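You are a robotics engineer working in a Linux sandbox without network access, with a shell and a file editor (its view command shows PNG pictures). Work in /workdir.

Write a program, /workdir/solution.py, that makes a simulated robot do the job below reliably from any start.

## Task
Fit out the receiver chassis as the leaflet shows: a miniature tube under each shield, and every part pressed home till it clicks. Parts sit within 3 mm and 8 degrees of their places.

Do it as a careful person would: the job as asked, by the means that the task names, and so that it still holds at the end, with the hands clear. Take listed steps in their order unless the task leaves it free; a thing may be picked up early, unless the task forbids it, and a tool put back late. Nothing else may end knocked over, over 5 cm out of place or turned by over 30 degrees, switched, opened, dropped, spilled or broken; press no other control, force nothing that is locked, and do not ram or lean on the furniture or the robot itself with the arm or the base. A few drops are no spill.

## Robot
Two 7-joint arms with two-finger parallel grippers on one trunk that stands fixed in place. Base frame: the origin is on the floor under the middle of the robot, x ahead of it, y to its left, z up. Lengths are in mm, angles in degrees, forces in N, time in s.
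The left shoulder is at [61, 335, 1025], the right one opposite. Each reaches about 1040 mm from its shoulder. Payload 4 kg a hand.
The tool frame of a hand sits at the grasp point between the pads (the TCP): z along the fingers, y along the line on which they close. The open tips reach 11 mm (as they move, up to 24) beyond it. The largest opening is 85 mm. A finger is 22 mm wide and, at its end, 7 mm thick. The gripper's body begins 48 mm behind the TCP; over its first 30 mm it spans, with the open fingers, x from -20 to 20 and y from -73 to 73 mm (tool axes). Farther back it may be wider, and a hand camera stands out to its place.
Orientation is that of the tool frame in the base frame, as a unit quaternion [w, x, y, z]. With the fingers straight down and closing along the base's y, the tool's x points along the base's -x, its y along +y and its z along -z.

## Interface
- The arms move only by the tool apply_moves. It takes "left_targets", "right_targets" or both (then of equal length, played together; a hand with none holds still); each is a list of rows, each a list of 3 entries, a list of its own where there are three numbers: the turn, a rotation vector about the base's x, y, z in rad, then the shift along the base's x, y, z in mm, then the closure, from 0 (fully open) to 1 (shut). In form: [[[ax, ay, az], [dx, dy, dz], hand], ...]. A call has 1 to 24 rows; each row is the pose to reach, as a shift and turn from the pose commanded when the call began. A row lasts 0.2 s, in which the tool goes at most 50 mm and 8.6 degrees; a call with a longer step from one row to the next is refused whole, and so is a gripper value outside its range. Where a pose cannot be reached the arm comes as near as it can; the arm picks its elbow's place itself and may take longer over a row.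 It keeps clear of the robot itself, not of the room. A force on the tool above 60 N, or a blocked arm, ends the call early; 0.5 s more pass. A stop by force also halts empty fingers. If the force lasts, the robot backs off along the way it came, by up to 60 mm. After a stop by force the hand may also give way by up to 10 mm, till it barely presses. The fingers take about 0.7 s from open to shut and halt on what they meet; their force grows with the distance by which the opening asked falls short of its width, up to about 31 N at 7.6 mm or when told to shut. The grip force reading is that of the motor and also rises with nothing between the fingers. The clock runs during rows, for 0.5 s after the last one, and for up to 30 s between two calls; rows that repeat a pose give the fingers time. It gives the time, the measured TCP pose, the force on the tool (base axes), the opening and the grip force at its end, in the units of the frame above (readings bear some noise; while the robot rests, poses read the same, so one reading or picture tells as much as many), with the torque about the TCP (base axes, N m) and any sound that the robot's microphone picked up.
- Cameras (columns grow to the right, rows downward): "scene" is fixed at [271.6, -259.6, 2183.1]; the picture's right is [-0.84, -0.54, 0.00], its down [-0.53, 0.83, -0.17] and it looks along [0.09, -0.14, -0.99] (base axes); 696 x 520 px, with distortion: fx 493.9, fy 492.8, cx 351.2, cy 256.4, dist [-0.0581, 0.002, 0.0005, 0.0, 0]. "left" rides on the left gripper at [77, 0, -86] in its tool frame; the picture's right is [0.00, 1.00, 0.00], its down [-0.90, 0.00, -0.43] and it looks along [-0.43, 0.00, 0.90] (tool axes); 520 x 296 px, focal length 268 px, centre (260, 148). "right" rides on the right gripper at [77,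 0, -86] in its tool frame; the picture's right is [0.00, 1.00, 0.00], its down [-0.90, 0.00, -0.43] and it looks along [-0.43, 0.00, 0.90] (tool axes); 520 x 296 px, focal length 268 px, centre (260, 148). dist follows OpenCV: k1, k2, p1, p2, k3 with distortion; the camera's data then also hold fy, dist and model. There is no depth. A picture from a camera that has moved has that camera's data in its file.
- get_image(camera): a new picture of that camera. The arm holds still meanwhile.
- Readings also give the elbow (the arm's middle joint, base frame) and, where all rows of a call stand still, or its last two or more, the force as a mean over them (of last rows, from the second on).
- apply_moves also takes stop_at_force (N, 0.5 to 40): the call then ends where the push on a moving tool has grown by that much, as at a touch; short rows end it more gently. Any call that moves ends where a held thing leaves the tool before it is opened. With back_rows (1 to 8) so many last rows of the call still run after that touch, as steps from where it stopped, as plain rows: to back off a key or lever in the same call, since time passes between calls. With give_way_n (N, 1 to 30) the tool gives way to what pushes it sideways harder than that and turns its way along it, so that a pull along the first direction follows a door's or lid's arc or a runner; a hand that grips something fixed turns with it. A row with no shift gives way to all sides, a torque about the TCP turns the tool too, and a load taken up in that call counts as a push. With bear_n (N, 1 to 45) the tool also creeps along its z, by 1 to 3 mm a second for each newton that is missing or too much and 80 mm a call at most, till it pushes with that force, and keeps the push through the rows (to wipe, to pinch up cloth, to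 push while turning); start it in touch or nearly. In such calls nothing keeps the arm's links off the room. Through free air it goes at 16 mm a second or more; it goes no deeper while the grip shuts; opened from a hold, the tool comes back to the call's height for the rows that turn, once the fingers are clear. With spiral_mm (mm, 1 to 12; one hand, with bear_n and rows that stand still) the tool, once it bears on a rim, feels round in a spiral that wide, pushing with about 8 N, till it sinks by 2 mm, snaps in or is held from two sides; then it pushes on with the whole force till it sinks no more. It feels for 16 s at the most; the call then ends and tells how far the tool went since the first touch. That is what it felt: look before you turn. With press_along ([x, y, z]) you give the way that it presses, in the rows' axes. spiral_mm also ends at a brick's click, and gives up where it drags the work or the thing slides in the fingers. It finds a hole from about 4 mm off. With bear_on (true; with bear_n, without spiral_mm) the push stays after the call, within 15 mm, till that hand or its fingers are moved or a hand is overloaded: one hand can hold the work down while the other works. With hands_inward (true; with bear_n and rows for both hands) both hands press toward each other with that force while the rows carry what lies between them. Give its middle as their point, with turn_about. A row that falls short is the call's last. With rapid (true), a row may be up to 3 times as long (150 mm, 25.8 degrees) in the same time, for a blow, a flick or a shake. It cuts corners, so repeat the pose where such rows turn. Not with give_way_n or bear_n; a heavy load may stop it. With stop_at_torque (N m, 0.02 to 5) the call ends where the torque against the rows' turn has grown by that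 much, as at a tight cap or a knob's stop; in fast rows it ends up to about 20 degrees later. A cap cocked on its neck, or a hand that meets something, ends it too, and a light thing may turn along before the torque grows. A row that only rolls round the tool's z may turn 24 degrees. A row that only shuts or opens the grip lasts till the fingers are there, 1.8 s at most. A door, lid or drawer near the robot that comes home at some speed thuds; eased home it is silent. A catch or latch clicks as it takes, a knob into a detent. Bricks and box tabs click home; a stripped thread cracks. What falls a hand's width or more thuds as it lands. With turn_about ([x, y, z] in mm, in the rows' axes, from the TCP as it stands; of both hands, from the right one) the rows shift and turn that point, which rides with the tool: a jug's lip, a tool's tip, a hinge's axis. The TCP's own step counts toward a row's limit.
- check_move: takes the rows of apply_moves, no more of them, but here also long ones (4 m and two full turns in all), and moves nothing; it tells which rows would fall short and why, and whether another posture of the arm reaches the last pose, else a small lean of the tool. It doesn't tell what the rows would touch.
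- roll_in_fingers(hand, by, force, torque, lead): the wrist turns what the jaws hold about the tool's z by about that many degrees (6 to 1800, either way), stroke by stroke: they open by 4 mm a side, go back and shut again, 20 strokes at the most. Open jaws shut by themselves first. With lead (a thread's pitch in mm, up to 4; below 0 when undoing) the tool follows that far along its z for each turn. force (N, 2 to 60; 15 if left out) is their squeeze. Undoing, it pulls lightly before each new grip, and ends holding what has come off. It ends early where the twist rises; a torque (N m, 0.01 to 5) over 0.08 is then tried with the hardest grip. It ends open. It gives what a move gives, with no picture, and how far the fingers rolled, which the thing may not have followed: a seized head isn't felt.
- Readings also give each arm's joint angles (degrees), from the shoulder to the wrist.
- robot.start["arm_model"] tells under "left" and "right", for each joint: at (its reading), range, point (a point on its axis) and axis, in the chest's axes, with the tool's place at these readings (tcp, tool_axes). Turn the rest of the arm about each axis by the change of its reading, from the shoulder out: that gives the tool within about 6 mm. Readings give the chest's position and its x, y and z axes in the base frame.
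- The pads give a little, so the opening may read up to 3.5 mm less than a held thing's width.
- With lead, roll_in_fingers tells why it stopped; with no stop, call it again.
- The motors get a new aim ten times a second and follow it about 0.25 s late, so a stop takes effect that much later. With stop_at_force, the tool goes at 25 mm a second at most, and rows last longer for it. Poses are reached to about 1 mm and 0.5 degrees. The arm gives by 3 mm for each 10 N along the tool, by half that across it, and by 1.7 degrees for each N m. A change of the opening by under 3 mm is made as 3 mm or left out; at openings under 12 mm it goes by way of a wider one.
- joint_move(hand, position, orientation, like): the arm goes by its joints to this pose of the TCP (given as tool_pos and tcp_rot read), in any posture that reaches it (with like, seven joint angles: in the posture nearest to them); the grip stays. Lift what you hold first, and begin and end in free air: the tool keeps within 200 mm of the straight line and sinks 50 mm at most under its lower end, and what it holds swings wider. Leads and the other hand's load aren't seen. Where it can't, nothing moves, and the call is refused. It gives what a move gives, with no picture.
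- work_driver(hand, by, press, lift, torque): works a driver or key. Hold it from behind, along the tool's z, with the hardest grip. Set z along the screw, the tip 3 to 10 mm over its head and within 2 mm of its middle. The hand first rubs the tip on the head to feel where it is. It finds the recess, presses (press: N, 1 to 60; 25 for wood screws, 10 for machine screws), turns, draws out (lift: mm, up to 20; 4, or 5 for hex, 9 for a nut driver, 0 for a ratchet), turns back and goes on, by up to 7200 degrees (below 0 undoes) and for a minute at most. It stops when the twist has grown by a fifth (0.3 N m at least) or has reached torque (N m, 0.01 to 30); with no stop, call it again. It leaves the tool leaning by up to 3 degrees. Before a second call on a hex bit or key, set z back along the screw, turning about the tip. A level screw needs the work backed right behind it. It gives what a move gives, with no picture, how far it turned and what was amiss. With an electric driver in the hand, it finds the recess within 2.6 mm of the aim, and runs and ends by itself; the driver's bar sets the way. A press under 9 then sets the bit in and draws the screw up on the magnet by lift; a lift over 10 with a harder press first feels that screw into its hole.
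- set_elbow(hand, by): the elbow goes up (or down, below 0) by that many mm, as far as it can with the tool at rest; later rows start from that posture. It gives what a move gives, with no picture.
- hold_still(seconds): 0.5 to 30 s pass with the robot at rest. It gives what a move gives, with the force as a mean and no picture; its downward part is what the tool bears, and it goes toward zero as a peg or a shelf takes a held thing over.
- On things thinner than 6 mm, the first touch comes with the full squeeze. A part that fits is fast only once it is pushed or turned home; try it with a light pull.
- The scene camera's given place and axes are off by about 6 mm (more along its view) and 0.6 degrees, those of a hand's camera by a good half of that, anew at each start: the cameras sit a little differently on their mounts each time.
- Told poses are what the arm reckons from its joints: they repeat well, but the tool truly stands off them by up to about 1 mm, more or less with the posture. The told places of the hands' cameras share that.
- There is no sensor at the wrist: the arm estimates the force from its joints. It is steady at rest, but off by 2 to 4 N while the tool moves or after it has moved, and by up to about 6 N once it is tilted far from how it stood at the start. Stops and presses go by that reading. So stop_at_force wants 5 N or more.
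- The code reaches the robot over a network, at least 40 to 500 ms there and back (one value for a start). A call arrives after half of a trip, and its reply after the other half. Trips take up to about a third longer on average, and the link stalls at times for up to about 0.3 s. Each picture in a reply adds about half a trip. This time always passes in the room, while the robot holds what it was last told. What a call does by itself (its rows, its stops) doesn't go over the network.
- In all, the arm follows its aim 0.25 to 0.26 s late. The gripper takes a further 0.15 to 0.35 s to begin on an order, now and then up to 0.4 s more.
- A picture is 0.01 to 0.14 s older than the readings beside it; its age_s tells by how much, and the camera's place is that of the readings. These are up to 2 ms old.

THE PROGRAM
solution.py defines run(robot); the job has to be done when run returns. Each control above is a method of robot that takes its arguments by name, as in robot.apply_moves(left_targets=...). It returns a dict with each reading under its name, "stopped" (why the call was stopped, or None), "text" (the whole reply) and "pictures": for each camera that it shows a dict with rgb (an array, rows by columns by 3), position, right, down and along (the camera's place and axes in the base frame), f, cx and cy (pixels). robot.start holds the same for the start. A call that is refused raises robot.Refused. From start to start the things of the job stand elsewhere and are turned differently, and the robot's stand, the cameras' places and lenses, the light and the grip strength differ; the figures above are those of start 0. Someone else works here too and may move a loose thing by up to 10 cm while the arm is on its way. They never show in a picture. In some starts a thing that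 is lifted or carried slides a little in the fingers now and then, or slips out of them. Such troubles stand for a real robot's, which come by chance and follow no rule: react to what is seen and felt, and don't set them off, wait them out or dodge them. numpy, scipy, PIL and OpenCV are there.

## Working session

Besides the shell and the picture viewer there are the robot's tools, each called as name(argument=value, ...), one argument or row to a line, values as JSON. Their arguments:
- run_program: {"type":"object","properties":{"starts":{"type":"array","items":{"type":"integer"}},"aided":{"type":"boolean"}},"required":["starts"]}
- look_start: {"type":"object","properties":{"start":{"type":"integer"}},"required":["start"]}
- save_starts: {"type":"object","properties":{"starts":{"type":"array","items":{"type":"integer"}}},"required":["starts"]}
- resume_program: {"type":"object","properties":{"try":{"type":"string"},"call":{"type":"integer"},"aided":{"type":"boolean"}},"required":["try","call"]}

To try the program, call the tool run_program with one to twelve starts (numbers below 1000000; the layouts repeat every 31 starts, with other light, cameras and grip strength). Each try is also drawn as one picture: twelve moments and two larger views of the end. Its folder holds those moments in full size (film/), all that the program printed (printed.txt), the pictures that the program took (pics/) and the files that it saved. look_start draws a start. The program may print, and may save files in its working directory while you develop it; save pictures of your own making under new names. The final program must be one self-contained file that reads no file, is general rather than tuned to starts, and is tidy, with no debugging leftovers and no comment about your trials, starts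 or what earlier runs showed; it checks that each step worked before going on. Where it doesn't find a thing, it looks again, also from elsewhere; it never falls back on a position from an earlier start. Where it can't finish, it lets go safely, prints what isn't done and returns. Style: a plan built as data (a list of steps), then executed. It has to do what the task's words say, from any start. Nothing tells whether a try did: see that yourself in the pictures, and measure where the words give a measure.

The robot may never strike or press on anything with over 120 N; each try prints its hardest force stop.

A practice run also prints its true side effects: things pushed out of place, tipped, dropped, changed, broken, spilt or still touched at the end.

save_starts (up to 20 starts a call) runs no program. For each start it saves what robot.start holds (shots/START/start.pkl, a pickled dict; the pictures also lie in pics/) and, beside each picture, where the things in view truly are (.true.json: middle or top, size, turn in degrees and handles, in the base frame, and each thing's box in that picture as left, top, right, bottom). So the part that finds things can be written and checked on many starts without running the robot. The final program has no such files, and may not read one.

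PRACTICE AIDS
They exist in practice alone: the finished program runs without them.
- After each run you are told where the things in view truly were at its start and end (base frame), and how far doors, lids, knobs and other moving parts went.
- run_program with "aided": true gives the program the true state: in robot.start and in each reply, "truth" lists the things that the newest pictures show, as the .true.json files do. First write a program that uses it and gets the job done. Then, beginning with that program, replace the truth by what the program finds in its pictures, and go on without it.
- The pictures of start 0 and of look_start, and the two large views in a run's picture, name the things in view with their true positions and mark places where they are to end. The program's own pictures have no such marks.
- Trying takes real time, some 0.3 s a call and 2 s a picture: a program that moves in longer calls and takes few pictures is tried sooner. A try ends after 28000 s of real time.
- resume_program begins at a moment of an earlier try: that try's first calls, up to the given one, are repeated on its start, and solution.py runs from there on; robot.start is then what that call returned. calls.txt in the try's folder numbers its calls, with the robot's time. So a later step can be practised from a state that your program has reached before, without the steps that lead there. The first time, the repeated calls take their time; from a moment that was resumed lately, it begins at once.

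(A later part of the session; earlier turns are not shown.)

```bash
cd /workdir && ls -la . src dev && wc -l src/*.py && cat dev/build.sh && cat src/a_geometry.py src/b_kit.py
```

```text
.:
total 88
drwxr-xr-x 10 agent agent  4096 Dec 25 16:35 .
drwxr-xr-x 22 root  root   4096 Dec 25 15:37 ..
drwxr-xr-x  2 agent agent  4096 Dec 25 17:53 __pycache__
drwxr-xr-x  2 agent agent  4096 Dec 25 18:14 dev
drwxr-xr-x  2 agent agent  4096 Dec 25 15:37 pics
drwxr-xr-x 61 agent agent  4096 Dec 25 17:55 runs
drwxr-xr-x 33 agent agent  4096 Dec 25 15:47 shots
-rw-r--r--  1 agent agent 45606 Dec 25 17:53 solution.py
drwxr-xr-x  2 agent agent  4096 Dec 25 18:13 src
drwxr-xr-x  3 agent agent  4096 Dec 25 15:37 start0
drwxr-xr-x  2 agent agent  4096 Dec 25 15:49 v

dev:
total 156
drwxr-xr-x  2 agent agent 4096 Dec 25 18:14 .
drwxr-xr-x 10 agent agent 4096 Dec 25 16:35 ..
-rw-r--r--  1 agent agent 5749 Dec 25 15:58 ba.py
-rw-r--r--  1 agent agent 3085 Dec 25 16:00 base.py
-rwxr-xr-x  1 agent agent  212 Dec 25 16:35 build.sh
-rw-r--r--  1 agent agent  950 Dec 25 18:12 ds.py
-rw-r--r--  1 agent agent  817 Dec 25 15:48 e1.py
-rw-r--r--  1 agent agent 1945 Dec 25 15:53 e2.py
-rw-r--r--  1 agent agent 2159 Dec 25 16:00 e3.py
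-rw-r--r--  1 agent agent  565 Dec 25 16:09 e4.py
-rw-r--r--  1 agent agent 1893 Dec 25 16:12 e5.py
-rw-r--r--  1 agent agent  904 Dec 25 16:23 e6.py
-rw-r--r--  1 agent agent 1028 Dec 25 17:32 e7.py
-rw-r--r--  1 agent agent 1366 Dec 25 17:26 e8.py
-rw-r--r--  1 agent agent 3442 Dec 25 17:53 e9.py
-rw-r--r--  1 agent agent 9986 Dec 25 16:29 fit009.pk
-rw-r--r--  1 agent agent 2664 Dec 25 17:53 hook.py
-rw-r--r--  1 agent agent 1365 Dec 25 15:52 kin.py
-rw-r--r--  1 agent agent 1634 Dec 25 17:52 leaf.py
-rw-r--r--  1 agent agent 2341 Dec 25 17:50 off.py
-rw-r--r--  1 agent agent 1273 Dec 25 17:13 slides.py
-rw-r--r--  1 agent agent 1011 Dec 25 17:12 summ.py
-rw-r--r--  1 agent agent 1782 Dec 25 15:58 t1.py
-rw-r--r--  1 agent agent  335 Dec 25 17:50 t10.py
-rw-r--r--  1 agent agent  827 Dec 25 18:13 t11.py
-rw-r--r--  1 agent agent 1006 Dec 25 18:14 t12.py
-rw-r--r--  1 agent agent 1723 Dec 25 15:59 t2.py
-rw-r--r--  1 agent agent 2601 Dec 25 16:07 t3.py
-rw-r--r--  1 agent agent 1060 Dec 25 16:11 t4.py
-rw-r--r--  1 agent agent 1008 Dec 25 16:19 t5.py
-rw-r--r--  1 agent agent 1612 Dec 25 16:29 t6.py
-rw-r--r--  1 agent agent 1453 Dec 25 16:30 t7.py
-rw-r--r--  1 agent agent 1266 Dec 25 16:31 t8.py
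-rw-r--r--  1 agent agent 1155 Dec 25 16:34 t9.py
-rw-r--r--  1 agent agent 2585 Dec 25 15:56 tri.py
-rw-r--r--  1 agent agent  567 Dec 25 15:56 view.py

src:
total 60
drwxr-xr-x  2 agent agent  4096 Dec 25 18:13 .
drwxr-xr-x 10 agent agent  4096 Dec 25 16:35 ..
-rw-r--r--  1 agent agent  2105 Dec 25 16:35 a_geometry.py
-rw-r--r--  1 agent agent  6180 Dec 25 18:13 b_kit.py
-rw-r--r--  1 agent agent 10046 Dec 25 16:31 c_vision.py
-rw-r--r--  1 agent agent  4865 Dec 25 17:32 d_arm.py
-rw-r--r--  1 agent agent  5295 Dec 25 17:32 e_room.py
-rw-r--r--  1 agent agent 11009 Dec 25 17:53 f_job.py
   78 src/a_geometry.py
  136 src/b_kit.py
  177 src/c_vision.py
  107 src/d_arm.py
  101 src/e_room.py
  229 src/f_job.py
  828 total
#!/bin/bash
cd /workdir
if [ "$1" = final ]; then cat src/[a-z]_*.py | grep -v '#D$' > solution.py; else cat src/[a-z]_*.py dev/hook.py $@ > solution.py; fi
python3 -m py_compile solution.py && wc -l solution.py
"""Fits out the receiver chassis in the order of its leaflet.

The hand cameras find the chassis, the racks and the parts by fitting their outlines to the pictures.
Lengths are in mm, angles in degrees, forces in N. A pose is a 4 x 4 matrix in the base frame.
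"""
from copy import copy
from dataclasses import dataclass

import cv2
import numpy as np
from scipy.spatial.transform import Rotation

UP = np.array([0.0, 0.0, 1.0])


class Setback(Exception):
    """A move or a check that did not work out."""


# ---------------------------------------------------------------- geometry

def turn(vector):
    return Rotation.from_rotvec(vector, degrees=True).as_matrix()


def turn_vector(matrix):
    return Rotation.from_matrix(matrix).as_rotvec(degrees=True)


def pose(position=(0, 0, 0), rotation=np.eye(3)):
    matrix = np.eye(4)
    matrix[:3, :3], matrix[:3, 3] = rotation, position
    return matrix


def level_pose(x, y, z, yaw=0.0):
    return pose((x, y, z), turn((0, 0, yaw)))


def inverse(matrix):
    return np.linalg.inv(matrix)


def moved(matrix, points):
    return np.asarray(points, float) @ matrix[:3, :3].T + matrix[:3, 3]


def shifted(matrix, by):
    return pose(by) @ matrix


def yaw_of(matrix):
    return np.degrees(np.arctan2(matrix[1, 0], matrix[0, 0]))


def length(vector):
    return np.linalg.norm(vector, axis=-1)


def unit(vector):
    return vector / np.maximum(length(vector), 1e-9)[..., None]


def leaning(yaw, tilt):
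    """Tool axes with the fingers leaning outward from straight down and the camera on the far side."""
    return turn((0, 0, yaw)) @ turn((0, -tilt, 0)) @ np.diag([1.0, -1.0, -1.0])


def lathe(*profile, at=(0, 0), sides=32):
    """Corners of a round body, given as pairs of height and radius."""
    angle = (np.arange(sides) + 0.5) * 2 * np.pi / sides
    return np.array([(at[0] + r * np.cos(a), at[1] + r * np.sin(a), z) for z, r in profile for a in angle])


def block(half_x, half_y, *heights, at=(0, 0)):
    return np.array([(at[0] + a * half_x, at[1] + b * half_y, z) for z in heights for a in (-1, 1) for b in (-1, 1)], float)


# ---------------------------------------------------------------- the kit

# A shape is a list of convex pieces, from the bottom up. Each comes with the mix of red, green and blue
# that is greater inside its outline than outside. HIDES marks a piece that only covers what is behind it.
DARK, LIGHT = (-0.33, -0.33, -0.33), (0.33, 0.33, 0.33)
REDDER, GREENER, BLUER, YELLOWER = (1, -1, 0), (-1, 1, 0), (-0.8, 0, 0.8), (0.4, 0.4, -0.8)
LESS_BLUE, MORE_RED, WOODEN, HIDES = (0, 0, -1), (1, 0, 0), (1.5, -1.5, 0), None


@dataclass
class Kind:
    shape: list
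    width: float = 0.0      # between the fingers
    grips: tuple = ()       # heights above the foot at which it can be held
    plug: float = 0.0       # how far it reaches below its foot
    travel: float = 0.0     # how far it moves from entering its place to being home
    flats: float = 10.0     # the angle between two ways of taking it
    first_flat: float = 0.0

    @property
    def top(self):
        return max(points[:, 2].max() for points, _ in self.shape)


def metal_tube(mix):
    return Kind([(lathe((0, 15.5), (9, 15.6)), DARK if mix is DARK else HIDES),
                 (lathe((9, 12.8), (51, 12.8), (53, 12), (54, 10.5)), mix)], 25.9, (40, 44), 12, 12)


def coil_can(mix):
    return Kind([(block(11, 11, 0, 40), HIDES), (block(11.1, 11.1, 40, 52), mix), (lathe((52, 2.6)), DARK)],
                22, (36, 42), 8, 8, flats=90)


KINDS = {
    'capacitor': Kind([(lathe((0, 17), (8, 17)), DARK), (lathe((8, 17), (69, 17)), BLUER), (lathe((69.5, 14)), MORE_RED)],
                      34.3, (52, 58), 12, 12),
    'tall tube': Kind([(lathe((0, 15.5), (21, 15.5)), DARK), (lathe((21, 17), (72, 17)), DARK),
                       (lathe((72, 17), (77, 15.8), (82, 13), (86, 8), (88, 2)), DARK)], 34.3, (58, 64), 12, 12),
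    'short tube': Kind([(lathe((0, 15.5), (21, 15.5)), DARK), (lathe((21, 14), (52, 14)), DARK),
                        (lathe((52, 14), (57, 13), (61, 10.7), (64.5, 6.3), (66, 2)), DARK)], 28, (42, 46), 12, 12),
    'black tube': metal_tube(DARK),
    'red tube': metal_tube(REDDER),
    'miniature tube': Kind([(lathe((0, 9), (34, 9)), DARK), (lathe((34, 8.6), (39, 8.4), (42, 6.5), (47, 1.5)), DARK)],
                           17.8, (26, 30), 7, 7),
    'shield': Kind([(lathe((0, 12.7), (55, 12.7)), BLUER), (lathe((56, 11.1)), LIGHT), (lathe((56, 5)), DARK)],
                   25, (40, 44), 0, 55, flats=36, first_flat=18),
    'red can': coil_can(REDDER),
    'yellow can': coil_can(YELLOWER),
    'green can': coil_can(GREENER),
    'knob': Kind([(lathe((0, 14.7), (2.5, 14.7)), DARK), (lathe((2.5, 12), (19.5, 12)), DARK), (lathe((19.7, 8.1)), LIGHT)],
                 24.1, (12,), 0, 13),
}

# Places on the chassis: x to the rear, y to the left, z above the plate.
OCTAL = [(52, 51.7 - 46.5 * i, 4) for i in range(5)]
MINIATURE = [(-4, y, 7) for y in (132, 44, -44, -132)]
SQUARE = [(-4, y, 2.5) for y in (88, 0, -88)]
SHAFTS = [(-58, y, 3.2) for y in (90, 0, -90)]

CHASSIS = Kind([(block(85.1, 160.1, -48, 0), HIDES), (block(85.1, 160.1, 0), LIGHT)]
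               + [(lathe((0, 16.85), (3.5, 16.85), at=at), DARK) for at in OCTAL]
               + [(lathe((0, 10.3), (6.5, 10.3), at=at), DARK) for at in MINIATURE]
               + [(block(11.86, 11.86, 0, 2.5, at=at), DARK) for at in SQUARE]
               + [(lathe((0, 5.3), at=(-25, at[1])), LESS_BLUE) for at in SQUARE]
               + [(lathe((0, 7), (3.5, 7), at=at, sides=6), DARK) for at in SHAFTS]
               + [(lathe((3.5, 3), (16, 3), at=at), HIDES) for at in SHAFTS])
TRANSFORMER = Kind([(block(25, 32, 0, 44), HIDES), (block(21, 28, 44, 62), HIDES)])
TRANSFORMER_AT = (52, 118, 0)
CHASSIS_HEIGHT, RACK_HEIGHT = 48, 15
RACK = Kind([(block(130, 50, -RACK_HEIGHT, 0), WOODEN)])

# How the kit comes packed: the left and the right slot of each row, from the rear.
RACK_ROWS = (104, 52, 0, -52, -104)
PACKING = {
    'left': [('tall tube', 'black tube'), ('yellow can', 'red tube'), ('shield', 'miniature tube'),
             ('miniature tube', 'shield'), ('knob', 'knob')],
    'right': [('capacitor', 'short tube'), ('red can', 'green can'), ('miniature tube', 'shield'),
              ('shield', 'miniature tube'), ('knob', None)],
}

# The leaflet, step by step: a part and its place on the chassis.
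PLAN = ([*zip(('capacitor', 'tall tube', 'short tube', 'black tube', 'red tube'), OCTAL)]
        + [('miniature tube', at) for at in MINIATURE]
        + [('shield', (x, y, 0)) for x, y, _ in MINIATURE]
        + [*zip(('red can', 'yellow can', 'green can'), SQUARE)]
        + [('knob', at) for at in SHAFTS])


class Thing:
    """Something that stands free, or rides on a rack, on the chassis or in a hand."""

    def __init__(self, name, kind, place, on=None):
        self.name, self.kind, self.place, self.on = name, kind, place, on

    @property
    def pose(self):
        return self.place if self.on is None else self.on.pose @ self.place

    @pose.setter
    def pose(self, matrix):
        self.place = matrix if self.on is None else inverse(self.on.pose) @ matrix

    @property
    def position(self):
        return self.pose[:3, 3]

    def attach(self, to):
        matrix = self.pose
        self.on = to
        self.pose = matrix


def open_pads(opening):
    """The dark pads of the wide open fingers, in the tool frame."""
    rounded = ((10.7, -25.8), (10.7, 7.2), (9.5, 10), (6.7, 11.2))
    return Kind([(np.vstack([block(x, 0.8, z, at=(0, side * (opening / 2 + 0.85))) for x, z in rounded]), DARK)
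                 for side in (-1, 1)])


def finger_tip(opening):
    return np.interp(opening, (0, 35, 60, 85), (24, 23, 19.5, 11.2))


def finger_pieces(opening):
    """Convex pieces of both fingers in the tool frame."""
    half, tip = opening / 2, finger_tip(opening)
    pieces = []
    for side in (-1, 1):
        pieces += [block(11, 3.5, tip - 37, tip, at=(0, side * (half + 3.5))),
                   block(7, 3.5, tip - 42, tip - 6, at=(0, side * (half + 10))),
                   np.vstack([block(14, 12, tip - 40, tip - 57, at=(0, side * (half + 19))),
                              block(19, 26, -70, at=(0, side * 42))])]
    return pieces
```

```bash
cd /workdir && cat src/c_vision.py src/d_arm.py
```

```text
# ---------------------------------------------------------------- seeing

class Picture:
    """A picture of a hand camera, with the pose of the tool at that time."""

    def __init__(self, data, arm):
        self.rgb = np.asarray(data['rgb'], np.float32)
        self.focal, self.centre = data['f'], np.array([data['cx'], data['cy']]) - 0.5
        self.size = np.array(self.rgb.shape[1::-1])
        self.arm, self.tool, self.opening, self.load = arm, arm.pose, arm.opening, arm.load

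    @property
    def camera(self):
        return self.tool @ self.arm.mount

    def local(self, points):
        camera = self.camera
        return (points - camera[:3, 3]) @ camera[:3, :3]

    def pixels(self, points):
        local = self.local(points)
        return local[..., :2] / np.maximum(local[..., 2:], 1) * self.focal + self.centre

    def colours(self, pixels, image=None):
        pixels = pixels.astype(np.float32)
        return cv2.remap(self.rgb if image is None else image, pixels[..., 0], pixels[..., 1], cv2.INTER_LINEAR,
                         borderMode=cv2.BORDER_REPLICATE)

    def inside(self, pixels, margin):
        return np.all((pixels >= margin) & (pixels <= self.size - 1 - margin), axis=-1)

    def hull(self, points):
        """The corners that make up the outline of a convex piece, and their pixels; None if out of view."""
        if self.local(points)[:, 2].min() < 8:
            return None
        pixels = self.pixels(points)
        if np.any(pixels.max(0) < 0) or np.any(pixels.min(0) > self.size):
            return None
        order = cv2.convexHull(pixels.astype(np.float32), returnPoints=False)[:, 0]
        return points[order], pixels[order]

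    def paint(self, things):
        """Which piece shows in each pixel, numbered from back to front, and the list of these pieces."""
        eye = self.camera[:3, 3]

        def depth(thing):
            return {'rack': 2e6, 'chassis': 1e6}.get(thing.name, length(thing.position[:2] - eye[:2]))

        pieces = [(thing, moved(thing.pose, points), mix)
                  for thing in sorted(things, key=depth, reverse=True) if thing is not self.load
                  for points, mix in thing.kind.shape]
        pieces += [(None, moved(self.tool, points), HIDES) for points in finger_pieces(self.opening)]
        pieces += [(thing, moved(thing.pose, points), mix)
                   for thing in things if thing is self.load for points, mix in thing.kind.shape]
        numbers, shown = np.zeros(self.size[::-1], np.uint8), []
        for thing, points, mix in pieces:
            hull = self.hull(points)
            if hull is not None:
                shown.append((thing, *hull, mix))
                cv2.fillConvexPoly(numbers, np.round(hull[1] * 8).astype(np.int32), len(shown), shift=3)
        return numbers, shown

    def outlines(self, wanted, things):
        """Points on the visible outlines of the wanted things: owner, point, outward normal and colour mix."""
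        numbers, shown = self.paint(things)
        front = cv2.dilate(numbers, np.ones((5, 5), np.uint8))
        rows = [np.zeros((0, 9))]
        for number, (thing, points, pixels, mix) in enumerate(shown, 1):
            if mix is HIDES or thing not in wanted:
                continue
            sides = np.roll(pixels, -1, 0) - pixels
            ends = np.cumsum(length(sides))
            count = int(np.clip(ends[-1] / 5, 10, 240))
            along = (np.arange(count) + 0.5) * ends[-1] / count
            i = np.searchsorted(ends, along)
            back = ((ends[i] - along) / length(sides)[i])[:, None]
            samples = points[i] * back + np.roll(points, -1, 0)[i] * (1 - back)
            normals = unit(sides[i]) @ np.array([[0, -1], [1, 0]])
            at = self.pixels(samples)
            spot = np.clip(np.round(at).astype(int), 0, self.size - 1)
            seen = self.inside(at, 4) & (front[spot[:, 1], spot[:, 0]] <= number)
            rows.append(np.c_[np.full(count, wanted.index(thing)), samples, normals, np.tile(mix, (count, 1))][seen])
        rows = np.vstack(rows)
        return rows[:, 0].astype(int), rows[:, 1:4], rows[:, 4:6], rows[:, 6:]

    def edges(self, points, normals, mixes, reach):
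        """How far out along its normal the edge for each point lies, in pixels; nan where there is none."""
        offsets = np.arange(-reach - 1, reach + 1.01, 0.25)
        lines = self.pixels(points)[:, None] + offsets[None, :, None] * normals[:, None]
        tangents = (normals @ np.array([[0, 1], [-1, 0]]))[:, None]
        values = np.einsum('nkc,nc->nk', sum(self.colours(lines + t * tangents) for t in (-1, 0, 1)) / 3, mixes)
        drops, offsets = values[:, :-8] - values[:, 8:], offsets[4:-4]
        best = np.argmax(drops * (1 - 0.3 * (offsets / reach) ** 2), axis=1)
        peak = drops[np.arange(len(best)), best]
        weights = np.maximum(drops - 0.6 * peak[:, None], 0) * (abs(offsets - offsets[best, None]) < 1.6)
        found = (weights * offsets).sum(1) / (weights.sum(1) + 1e-9)
        return np.where((peak > 10) & (abs(offsets[best]) < reach), found, np.nan)


def fit(pictures, doubts, things, reaches=(4, 3, 2, 2), calibrate=None):
    """Moves things until their outlines lie on the edges in the pictures.

    doubts gives for each thing how far it may be off: three lengths and three angles. With calibrate,
    that arm's camera mount is fitted too. Returns for each thing the share of its outline that was seen.
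    """
    wanted = list(doubts)
    things = wanted + [thing for thing in things if thing not in doubts]
    prior = 1 / np.maximum(np.concatenate([*doubts.values(), (6, 6, 6, 0.6, 0.6, 0.6) if calibrate else np.zeros(6)]), 1e-4) ** 2
    change = np.zeros(len(prior))
    for reach in reaches:
        slopes, gaps, owners = [np.zeros((0, len(prior)))], [np.zeros(0)], [np.zeros(0, int)]
        for picture in pictures:
            owner, points, normals, mixes = picture.outlines(wanted, things)
            if not len(owner):
                continue
            local = picture.local(points)
            in_camera = np.c_[normals, -(normals * local[:, :2]).sum(1) / local[:, 2]] * picture.focal / local[:, 2:]
            in_base = in_camera @ picture.camera[:3, :3].T
            levers = points - np.array([thing.position for thing in wanted])[owner]
            slope = np.zeros((len(owner), len(wanted) + 1, 6))
            slope[np.arange(len(owner)), owner] = np.c_[in_base, np.radians(np.cross(levers, in_base))]
            if picture.arm is calibrate:
                slope[:, -1] = -np.c_[in_camera, np.radians(np.cross(local, in_camera))]
            slopes.append(slope.reshape(len(owner), -1))
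            gaps.append(picture.edges(points, normals, mixes, reach))
            owners.append(owner)
        slopes, gaps, owners = np.vstack(slopes), np.concatenate(gaps), np.concatenate(owners)
        found, step = np.isfinite(gaps), np.zeros(len(prior))
        for scale in np.geomspace(reach, max(0.5, reach / 5), 6):
            weighted = slopes[found].T / (1 + ((gaps[found] - slopes[found] @ step) / scale) ** 2)
            step = np.linalg.solve(weighted @ slopes[found] + np.diag(prior), weighted @ gaps[found] - prior * change)
        change += step
        for thing, part in zip(wanted, step.reshape(-1, 6)):
            thing.pose = pose(thing.position + part[:3], turn(part[3:]) @ thing.pose[:3, :3])
        if calibrate:
            calibrate.mount = calibrate.mount @ pose(step[-6:-3], turn(step[-3:]))
    close = abs(np.nan_to_num(gaps - slopes @ step, nan=9)) < 1
    return [close[owners == i].sum() / max((owners == i).sum(), 20) for i in range(len(wanted))]


def search(picture, name, kind, height, around, span, yaws, count=1, grain=2.0):
    """The level poses at this height at which the outlines of a kind match the picture best, with their scores."""
    radius = max(length(points[:, :2]).max() for points, _ in kind.shape)
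    pad, half = int(radius / grain) + 2, int((span + radius) / grain)
    x, y = np.meshgrid(*(around[i] + grain * np.arange(-half, half + 1) for i in (0, 1)), indexing='ij')
    clear = 1 - cv2.dilate(np.minimum(picture.paint([])[0], 1), np.ones((9, 9), np.uint8))
    layers, total = {}, 0
    for points, mix in kind.shape:
        if mix is not HIDES:
            corners = cv2.convexHull(points[:, :2].astype(np.float32))[:, 0]
            for start, side in zip(corners, np.roll(corners, -1, 0) - corners):
                n = int(np.ceil(length(side) / grain))
                total += length(side)
                layers.setdefault((mix, 8 * round(points[:, 2].max() / 8)), []).extend(
                    (*(start + side * (k + 0.5) / n), side[1] / n, -side[0] / n) for k in range(n))
    scores = np.zeros((len(yaws), *x.shape), np.float32)
    for (mix, level), samples in layers.items():
        pixels = picture.pixels(np.dstack([x, y, np.full_like(x, height + level)]))
        values = cv2.GaussianBlur(picture.colours(pixels) @ np.float32(mix), (0, 0), 1.2)
        slope = -np.dstack(np.gradient(values))
        slope *= (picture.inside(pixels, 3) * picture.colours(pixels, clear) / (length(slope) + 4))[..., None]
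        samples = np.array(samples)
        for score, yaw in zip(scores, yaws):
            rotation = turn((0, 0, yaw))[:2, :2]
            kernel = np.zeros((2 * pad + 1, 2 * pad + 1, 2), np.float32)
            np.add.at(kernel, tuple((np.round(samples[:, :2] @ rotation.T / grain).astype(int) + pad).T), samples[:, 2:] @ rotation.T)
            for i in (0, 1):
                score += cv2.filter2D(np.float32(slope[..., i]), -1, kernel[..., i], borderType=cv2.BORDER_CONSTANT) / total
    scores[:, np.hypot(x - around[0], y - around[1]) > span] = -1
    matches = []
    for _ in range(count):
        k, i, j = np.unravel_index(scores.argmax(), scores.shape)
        matches.append((scores[k, i, j], Thing(name, kind, level_pose(x[i, j], y[i, j], height, yaws[k]))))
        scores[:, np.hypot(x - x[i, j], y - y[i, j]) < radius] = -1
    return matches


# ---------------------------------------------------------------- the arms

class Arm:
    REST_JOINTS = [0, 18, 0, 100, 0, 36, 0]

    def __init__(self, robot, side):
        self.robot, self.side, self.reply = robot, side, robot.start
        self.sign = 1 if side == 'left' else -1
        self.shoulder = np.array([61.0, 335 * self.sign, 1025])
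        self.rest = pose((500, 430 * self.sign, 1050), leaning(0, 25))
        self.bias = np.zeros(3)
        self.closure = float(np.clip(1 - self.opening / 85, 0, 1))
        self.load = None
        self.clicks = 0
        camera = robot.start['pictures'][side]
        axes = Rotation.from_matrix(np.c_[camera['right'], camera['down'], camera['along']]).as_matrix()
        self.mount = inverse(self.pose) @ pose(camera['position'], axes)

    def reading(self, name):
        return np.array(self.reply[f'{self.side}_{name}'], float)

    @property
    def pose(self):
        return pose(self.position, Rotation.from_quat(np.roll(self.reading('tcp_rot'), -1)).as_matrix())

    @property
    def position(self):
        return self.reading('tool_pos') + self.bias

    @property
    def opening(self):
        return float(self.reading('opening'))

    @property
    def force(self):
        return self.reading('wrist_force')

    def send(self, rows, **options):
        """Plays rows of turn and shift; returns why they were stopped, or None."""
        rows = [[np.radians(spin).tolist(), np.asarray(shift, float).tolist(), self.closure] for spin, shift in rows]
        self.reply = self.robot.apply_moves(**{f'{self.side}_targets': rows}, **options)
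        heard = str(self.reply.get('heard'))
        self.clicks += heard.count('snap') - heard.count('pop')
        return self.reply['stopped']

    def follow(self, *targets, pace=40.0, **options):
        """Goes through the poses in straight lines, at most pace mm a row; returns why it was stopped, or None."""
        start, path = self.pose, []
        for a, b in zip((start, *targets), targets):
            spin, shift = turn_vector(b[:3, :3] @ a[:3, :3].T), b[:3, 3] - a[:3, 3]
            n = int(np.ceil(max(length(shift) / pace, length(spin) / 7, 1e-6)))
            path += [pose(a[:3, 3] + shift * k / n, turn(spin * k / n) @ a[:3, :3]) for k in range(1, n + 1)]
        while path:
            rows, path = path[:24], path[24:]
            stopped = self.send([(turn_vector(row[:3, :3] @ start[:3, :3].T), row[:3, 3] - start[:3, 3]) for row in rows], **options)
            if stopped:
                return stopped
            start = rows[-1]
        return None

    def move(self, *targets, **options):
        stopped = self.follow(*targets, **options)
        if stopped:
            raise Setback(f'the {self.side} arm stopped: {stopped}')
        if length(self.position - targets[-1][:3, 3]) > 6:
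            raise Setback(f'the {self.side} arm fell short')

    def nudge(self, shift, rows=1, **options):
        """Shifts the commanded pose, whatever the tool is bearing on."""
        return self.send([((0, 0, 0), np.asarray(shift) * k / rows) for k in range(1, rows + 1)], **options)

    def set_opening(self, opening):
        """Takes effect with the next move."""
        self.closure = float(np.clip(1 - opening / 85, 0, 1))

    def grip(self, opening):
        self.set_opening(opening)
        self.nudge((0, 0, 0))

    def straighten(self):
        """Goes to the resting pose with the elbow up and the wrist in the middle of its range."""
        orientation = np.roll(Rotation.from_matrix(self.rest[:3, :3]).as_quat(), 1).tolist()
        self.reply = self.robot.joint_move(hand=self.side, position=self.rest[:3, 3].tolist(), orientation=orientation,
                                           like=self.REST_JOINTS)

    def viewing(self, point, distance, yaw, tilt):
        """The pose from which the camera looks straight at a point."""
        rotation = leaning(yaw, tilt)
        return pose(point - rotation @ moved(self.mount, (0, 0, distance)), rotation)

    def look(self):
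        return Picture(self.robot.get_image(camera=self.side)['pictures'][self.side], self)

    def strain(self, tool):
        """How awkward a pose is, from the stretch of the arm and the bend of the wrist; inf if out of reach."""
        upper_arm, forearm, hand = 420.8, 314.5, 309.5
        to_wrist = tool[:3, 3] - hand * tool[:3, 2] - self.shoulder
        stretch = length(to_wrist)
        if not 290 < stretch < 722:
            return np.inf
        line = to_wrist / stretch
        along = (upper_arm ** 2 - forearm ** 2 + stretch ** 2) / (2 * stretch)
        elbow = along * line + np.sqrt(upper_arm ** 2 - along ** 2) * unit(UP - line[2] * line)
        bend = np.degrees(np.arccos(unit(to_wrist - elbow) @ tool[:3, 2]))
        return (max(stretch - 660, 0) / 25) ** 2 + (max(22 - bend, 0) / 8) ** 2
```

```bash
cd /workdir && cat src/e_room.py src/f_job.py
```

```text
# ---------------------------------------------------------------- keeping clear

def box_points(x, y, z, spacing):
    axes = [np.linspace(low, high, int(np.ceil((high - low) / spacing)) + 1) for low, high in (x, y, z)]
    return np.stack(np.meshgrid(*axes), -1).reshape(-1, 3)


def hand_points(opening):
    """Points all over the gripper and its camera, in the tool frame."""
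    half, tip = opening / 2, finger_tip(opening)
    finger = np.vstack([box_points((-11, 11), (half, half + 7), (tip - 37, tip - 3), 7),
                        box_points((-8, 8), (half, half + 7), (tip, tip), 7),
                        box_points((-7, 7), (half + 13.5, half + 13.5), (tip - 42, tip - 7), 7),
                        *(box_points((-14, 14), (y - 6, y + 6), (z + 5, z + 5), 7)
                          for y, z in np.linspace((half + 25.5, tip - 51), (63, -75), 5)),
                        box_points((-19, 19), (half, half + 14), (tip - 44, tip - 44), 10)])
    return np.vstack([finger, finger * (1, -1, 1), box_points((-20, 20), (-42, 42), (-90, -48), 14),
                      box_points((-56, 88), (-25, 25), (-100, -78), 18), box_points((-56, 45), (-45, 45), (-200, -110), 23)])


class Relief:
    """The height of everything on the table, as a map that tells how near points come to it."""
    CORNER, SIZE, GAPS = np.array([400, -750]), (600, 1200), (0, 1, 2, 3, 4, 5, 6, 8, 12)

    def __init__(self, things, table):
        heights = np.full(self.SIZE, table, np.float32)
        slabs = []
        for thing in things:
            for points, _ in thing.kind.shape:
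                points = moved(thing.pose, points)
                levels = np.unique(np.round(points[:, 2] / 2) * 2)
                for low, high in zip(levels, [*levels[1:], levels[-1]]):
                    slabs.append((high, points[points[:, 2] >= low - 1, :2]))
        for top, corners in sorted(slabs, key=lambda slab: slab[0]):
            corners = np.round((corners - self.CORNER)[:, ::-1] * 8).astype(np.int32)
            if top > table:
                cv2.fillConvexPoly(heights, cv2.convexHull(corners), float(top), shift=3)
        self.maps = np.array([cv2.dilate(heights, cv2.getStructuringElement(cv2.MORPH_ELLIPSE, (2 * gap + 1,) * 2)) + gap
                              for gap in self.GAPS])

    def depths(self, points):
        """For each of GAPS, how far the points have to rise to keep that gap."""
        x, y = np.clip(np.round(points[:, :2] - self.CORNER).astype(int), 0, np.array(self.SIZE) - 1).T
        return (self.maps[:, x, y] - points[:, 2]).max(1)

    def gap(self, points):
        kept = np.count_nonzero(self.depths(points) <= 0)
        return self.GAPS[kept - 1] if kept else -1

    def route(self, start, end, points):
        """Poses that lead up from start, across above everything, and down to end."""
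        spin = turn_vector(end[:3, :3] @ start[:3, :3].T)
        height = max(start[2, 3], end[2, 3])
        for share in np.linspace(0, 1, int(length(end[:2, 3] - start[:2, 3]) / 10 + length(spin) / 5) + 2):
            xy = start[:2, 3] + share * (end[:2, 3] - start[:2, 3])
            between = pose((*xy, height), turn(spin * share) @ start[:3, :3])
            height += max(self.depths(moved(between, points))[-1] + 8, 0)
        return [shifted(start, UP * (height - start[2, 3])), shifted(end, UP * (height - end[2, 3])), end]


@dataclass
class Grasp:
    arm: Arm
    hold: np.ndarray        # the tool's pose in the frame of the part
    opening: float          # of the fingers, on their way to the part and away from it
    cost: float


def best_grasp(arms, holds, places, opening, relief):
    """The arm and the hold with the most room and the easiest reach at all these places of a part."""
    points, grasps = hand_points(opening), []
    for hold, cost in holds:
        tools = [place @ hold for place in places]
        strains = [sum(arm.strain(tool) + arm.strain(shifted(tool, UP * 90)) for tool in tools) / 2 for arm in arms]
        if min(strains) < np.inf:
            gaps = [relief.gap(moved(tool, points)) for tool in tools]
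            cost += sum(max(6 - gap, 0) ** 2 / 2 for gap in gaps)
            grasps += [Grasp(arm, hold, opening, cost + strain) for arm, strain in zip(arms, strains)
                       if min(gaps) >= 0 and strain < np.inf]
    if not grasps:
        raise Setback('there is no room for the hand')
    return min(grasps, key=lambda grasp: grasp.cost)


def upright_holds(kind):
    """Ways to take a standing part, each with its cost."""
    for yaw in kind.first_flat + kind.flats * np.arange(-6, 7):
        if abs(yaw) <= 60:
            for tilt in range(5, 46, 5):
                for height in kind.grips:
                    rotation = leaning(yaw, tilt)
                    yield (pose(UP * height - rotation[:, 2] * (18 if height < 20 else 15), rotation),
                           (tilt / 25) ** 2 + (yaw / 50) ** 2)


def pressing_holds(kind):
    """Ways to set the shut fingertips on top of a standing part, each with its cost."""
    for yaw in range(-60, 61, 15):
        for tilt in range(0, 31, 5):
            rotation = leaning(yaw, tilt)
            yield pose(UP * kind.top - rotation @ (-min(tilt, 6), 0, finger_tip(0)), rotation), (tilt / 12) ** 2 + (yaw / 50) ** 2
# ---------------------------------------------------------------- the job

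class Bench:
    """What is known of the work on the table, and the moves that get the job done."""

    def __init__(self, robot):
        self.arms = [Arm(robot, 'right'), Arm(robot, 'left')]
        self.active = None
        self.chassis = None
        self.things = []
        self.loose = []

    @property
    def table(self):
        return self.chassis.position[2] - CHASSIS_HEIGHT

    def relief(self, without=()):
        return Relief([thing for thing in self.things if thing not in without], self.table)

    # ------------------------------------------------------------ finding the work

    def survey(self):
        """Finds the chassis and the racks, and calibrates each hand's camera on the way."""
        for arm in self.arms:
            arm.set_opening(85)
            arm.move(pose((480, np.clip(arm.position[1], -450, 450), max(arm.position[2], 1050)), arm.pose[:3, :3]))
            arm.straighten()
        for arm in self.arms:
            self.use(arm)
            if self.chassis is None:
                self.chassis = self.find(arm, 'chassis', CHASSIS, np.array([660, -160, 788]), 400)
                self.things = [self.chassis, Thing('transformer', TRANSFORMER, pose(TRANSFORMER_AT), self.chassis)]
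            self.calibrate(arm)
            rack = self.find(arm, 'rack', RACK, moved(self.chassis.pose, (10, 260 * arm.sign, RACK_HEIGHT - CHASSIS_HEIGHT)), 310)
            parts = [Thing(name, KINDS[name], pose((x, y, 0)), rack)
                     for x, row in zip(RACK_ROWS, PACKING[arm.side]) for y, name in zip((25, -25), row) if name]
            self.things += [rack, *parts]
            self.loose += parts

    def find(self, arm, name, kind, near, distance):
        """Looks for the chassis or a rack, from further places if the first look doesn't show it."""
        for offset in ((0, 0, 0), (0, -120, 0), (0, 120, 0), (60, 0, 0), (-80, 0, 0)):
            arm.move(arm.viewing(near + offset, distance, 0, 25))
            picture = arm.look()
            for height in (near[2], near[2] - 15, near[2] + 15):
                score, thing = search(picture, name, kind, height, near + offset, 140, np.arange(-44, 45, 2))[0]
                seen, = fit([picture], {thing: (10, 10, 10, 0, 0, 5)}, self.things, (6, 4, 3, 2))
                note('find', name, score, seen, thing.position, yaw_of(thing.pose))  #D
                if score > 0.4 and seen > 0.5:
                    return thing
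        raise Setback(f'the {name} is nowhere to be seen')

    def calibrate(self, arm):
        """Fits the camera's mount to views of the chassis from several sides, then to the open fingers."""
        first = arm is self.arms[0]
        views = (((0, 0), 40, 25), ((0, 0), 10, 8), ((0, 0), 0, 42), ((0, -100), -35, 25)) if first else (
            ((10, 150), 15, 25), ((10, 100), -20, 42), ((0, 40), -55, 25), ((0, 100), -25, 10))
        pictures = []
        for at, yaw, tilt in views:
            arm.move(arm.viewing(moved(self.chassis.pose, (*at, 0)), 270, yaw, tilt))
            pictures.append(arm.look())
        known, free = self.chassis.position.copy(), {self.chassis: (10, 10, 10, 0, 0, 3)}
        seen, = fit(pictures, free, self.things, (14, 10, 6, 4, 3, 2, 2), calibrate=arm)
        if seen < 0.6:
            raise Setback(f'the {arm.side} camera does not show the chassis clearly')
        pads = Thing('pads', open_pads(arm.opening), arm.pose)
        blend = copy(pictures[-1])
        blend.rgb, blend.load = np.mean([picture.rgb for picture in pictures], axis=0), pads
        shown, = fit([blend], {pads: (3, 3, 3, 0, 0, 0)}, [], (7, 5, 3, 2, 2))
        note('calibrate', seen, shown, inverse(arm.pose) @ pads.pose[:, 3])  #D
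        if shown > 0.6:
            arm.mount = inverse(pads.pose) @ arm.pose @ arm.mount
        fit(pictures, free, self.things)
        if not first:
            arm.bias = known - self.chassis.position
            self.chassis.pose = shifted(self.chassis.pose, arm.bias)
        note('chassis', self.chassis.position, yaw_of(self.chassis.pose), arm.bias)  #D

    # ------------------------------------------------------------ moving about

    def use(self, arm):
        """Sends the other arm to rest, and sets this one's posture right if it has drifted."""
        if self.active not in (None, arm):
            self.park(self.active)
        self.active = arm

    def park(self, arm):
        arm.move(shifted(arm.pose, UP * max(960 - arm.position[2], 0)), arm.rest)
        arm.straighten()

    def travel(self, arm, to):
        points = hand_points(arm.opening)
        if arm.load:
            kind = arm.load.kind
            points = np.vstack([points, moved(arm.load.place, lathe((-kind.plug, kind.width / 2), (0, kind.width / 2 + 3), sides=12))])
        arm.move(*self.relief([arm.load]).route(arm.pose, to, points))

    # ------------------------------------------------------------ one part

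    @property
    def clicks(self):
        return sum(arm.clicks for arm in self.arms)

    def mount(self, name, at):
        goal = Thing(name, KINDS[name], pose(at), self.chassis)
        part = min((part for part in self.loose if part.name == name), key=lambda part: length(part.position - goal.position))
        due = self.clicks + 1
        grasp = self.take(part, goal)
        self.put(grasp.arm, part, goal, due)
        self.let_go(grasp.arm, grasp.opening)
        part.on, part.place = self.chassis, goal.place
        self.loose.remove(part)
        if self.clicks < due:
            self.press_on_top(part, due)
        if self.clicks < due:
            raise Setback(f'the {part.name} did not click')

    def take(self, part, goal):
        kind = part.kind
        grasp = best_grasp(self.arms, upright_holds(kind), (part.pose, goal.pose), kind.width + 7, self.relief([part]))
        arm = grasp.arm
        self.use(arm)
        arm.set_opening(grasp.opening + 20)
        self.travel(arm, shifted(part.pose @ grasp.hold, UP * (kind.top - kind.grips[0] + 50)))
        picture = arm.look()
        before = part.position.copy()  #D
        rack_seen, = fit([picture], {part.on: (4, 4, 1, 0, 0, 0.5)}, self.things, (12, 6, 4, 3, 2))
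        middle = part.position.copy()  #D
        seen, = fit([picture], {part: (2, 2, 0, 0, 0, 0)}, self.things, (4, 3, 2))
        note('take', part.name, arm.side, rack_seen, middle - before, seen, part.position - middle, arm.reading('joint angles'))  #D
        keep(self, picture, 'look', part)  #D
        if seen < 0.25:
            raise Setback(f'the {part.name} is not where it was')
        tool = part.pose @ grasp.hold
        arm.set_opening(grasp.opening)
        arm.move(shifted(tool, UP * (kind.top - kind.grips[0] + 16)), pace=20)
        arm.move(tool, pace=5, stop_at_force=8)
        arm.grip(0)
        note('  gripped', arm.position - tool[:3, 3], arm.opening, arm.reading('grip_force'), arm.force)  #D
        if abs(arm.opening - kind.width) > 2.5:
            raise Setback(f'the fingers did not close on the {part.name}')
        part.attach(arm)
        part.place[1, 3] = 0
        arm.load = part
        arm.move(shifted(arm.pose, UP * (kind.plug + 6)), pace=6)
        return grasp

    def put(self, arm, part, goal, due):
        kind = part.kind

        def above(height):
            return shifted(goal.pose @ inverse(part.place), UP * height)

        def height():
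            return part.position[2] - goal.position[2]

        self.travel(arm, above(kind.travel + 20))
        picture = arm.look()
        before = goal.position.copy()  #D
        seen, = fit([picture], {self.chassis: (3, 3, 2, 0, 0, 0.3)}, self.things, (10, 6, 4, 3, 2))
        note('  hover', seen, goal.position - before, arm.opening, arm.reading('joint angles'))  #D
        keep(self, picture, 'hover', part)  #D
        if seen < 0.5:
            raise Setback('the chassis is not where it was')
        arm.move(above(kind.travel + 11), pace=5)
        free = arm.force
        stopped = arm.follow(above(kind.travel + 3), pace=3, stop_at_force=6)
        note('  aimed', part.position - goal.position, free)  #D
        if not stopped:
            stopped = arm.follow(above(-1), pace=2 if kind.travel < 20 else 4, stop_at_force=6)
        note('  in', bool(stopped), part.position - goal.position, arm.force - free, self.clicks >= due)  #D
        self.press(arm, free, due, height() + 3)
        note('  home', part.position - goal.position, arm.force - free, self.clicks >= due)  #D
        if self.clicks < due and height() > 4:
            raise Setback(f'the {part.name} does not go in')

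    def press(self, arm, free, due, depth):
        """Pushes down, by depth at most, until it clicks; then eases off. The arm tends to spring outward under load."""
        start, pushed, trim = arm.position, np.zeros(3), np.zeros(3)
        outward = unit((start - arm.shoulder) * (1, 1, 0))
        for _ in range(16):
            load, gone = arm.force - free, arm.position - start
            if self.clicks >= due or load[2] > 26 or -gone[2] > depth:
                break
            trim += (0.1 * load - 0.4 * gone) * (1, 1, 0)
            aim = trim + UP * (pushed[2] - 3) - 0.33 * outward * (gone[2] - pushed[2] + 2)
            stopped, pushed = arm.nudge(aim - pushed), aim
            note('    press', arm.position - start, arm.force - free, trim[:2], self.clicks >= due, arm.opening)  #D
            if stopped:
                return
        arm.nudge(arm.position - start - pushed + UP / 2, rows=3)

    def let_go(self, arm, opening):
        arm.load.attach(None)
        arm.load = None
        arm.grip(opening)
        arm.move(shifted(arm.pose, UP * 35), pace=12)

    def press_on_top(self, part, due):
        """Presses a part that stands in its place home with the shut fingertips."""
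        grasp = best_grasp([self.active], pressing_holds(part.kind), [part.pose], 0, self.relief([part]))
        arm, tool = grasp.arm, part.pose @ grasp.hold
        self.travel(arm, shifted(tool, UP * 35))
        arm.grip(0)
        arm.move(shifted(tool, UP * 14), pace=8)
        free = arm.force
        stopped = arm.follow(shifted(tool, -2 * UP), pace=3, stop_at_force=6)
        note('  top', bool(stopped), arm.position - tool[:3, 3], arm.force - free)  #D
        self.press(arm, free, due, arm.position[2] - tool[2, 3] + 4)
        note('  topped', arm.position - tool[:3, 3], self.clicks >= due)  #D
        arm.move(shifted(arm.pose, UP * 25), pace=12)


def run(robot):
    bench = Bench(robot)
    done = 0
    try:
        bench.survey()
        for name, at in PLAN:
            bench.mount(name, at)
            done += 1
    except Setback as setback:
        print('Not done:', setback, done)
        note('FAIL', setback)  #D
        keep(bench, bench.active.look(), 'fail', None)  #D
        if bench.active.load:
            bench.let_go(bench.active, 50)
    bench.park(bench.active)
    print('done', done)  #D
```

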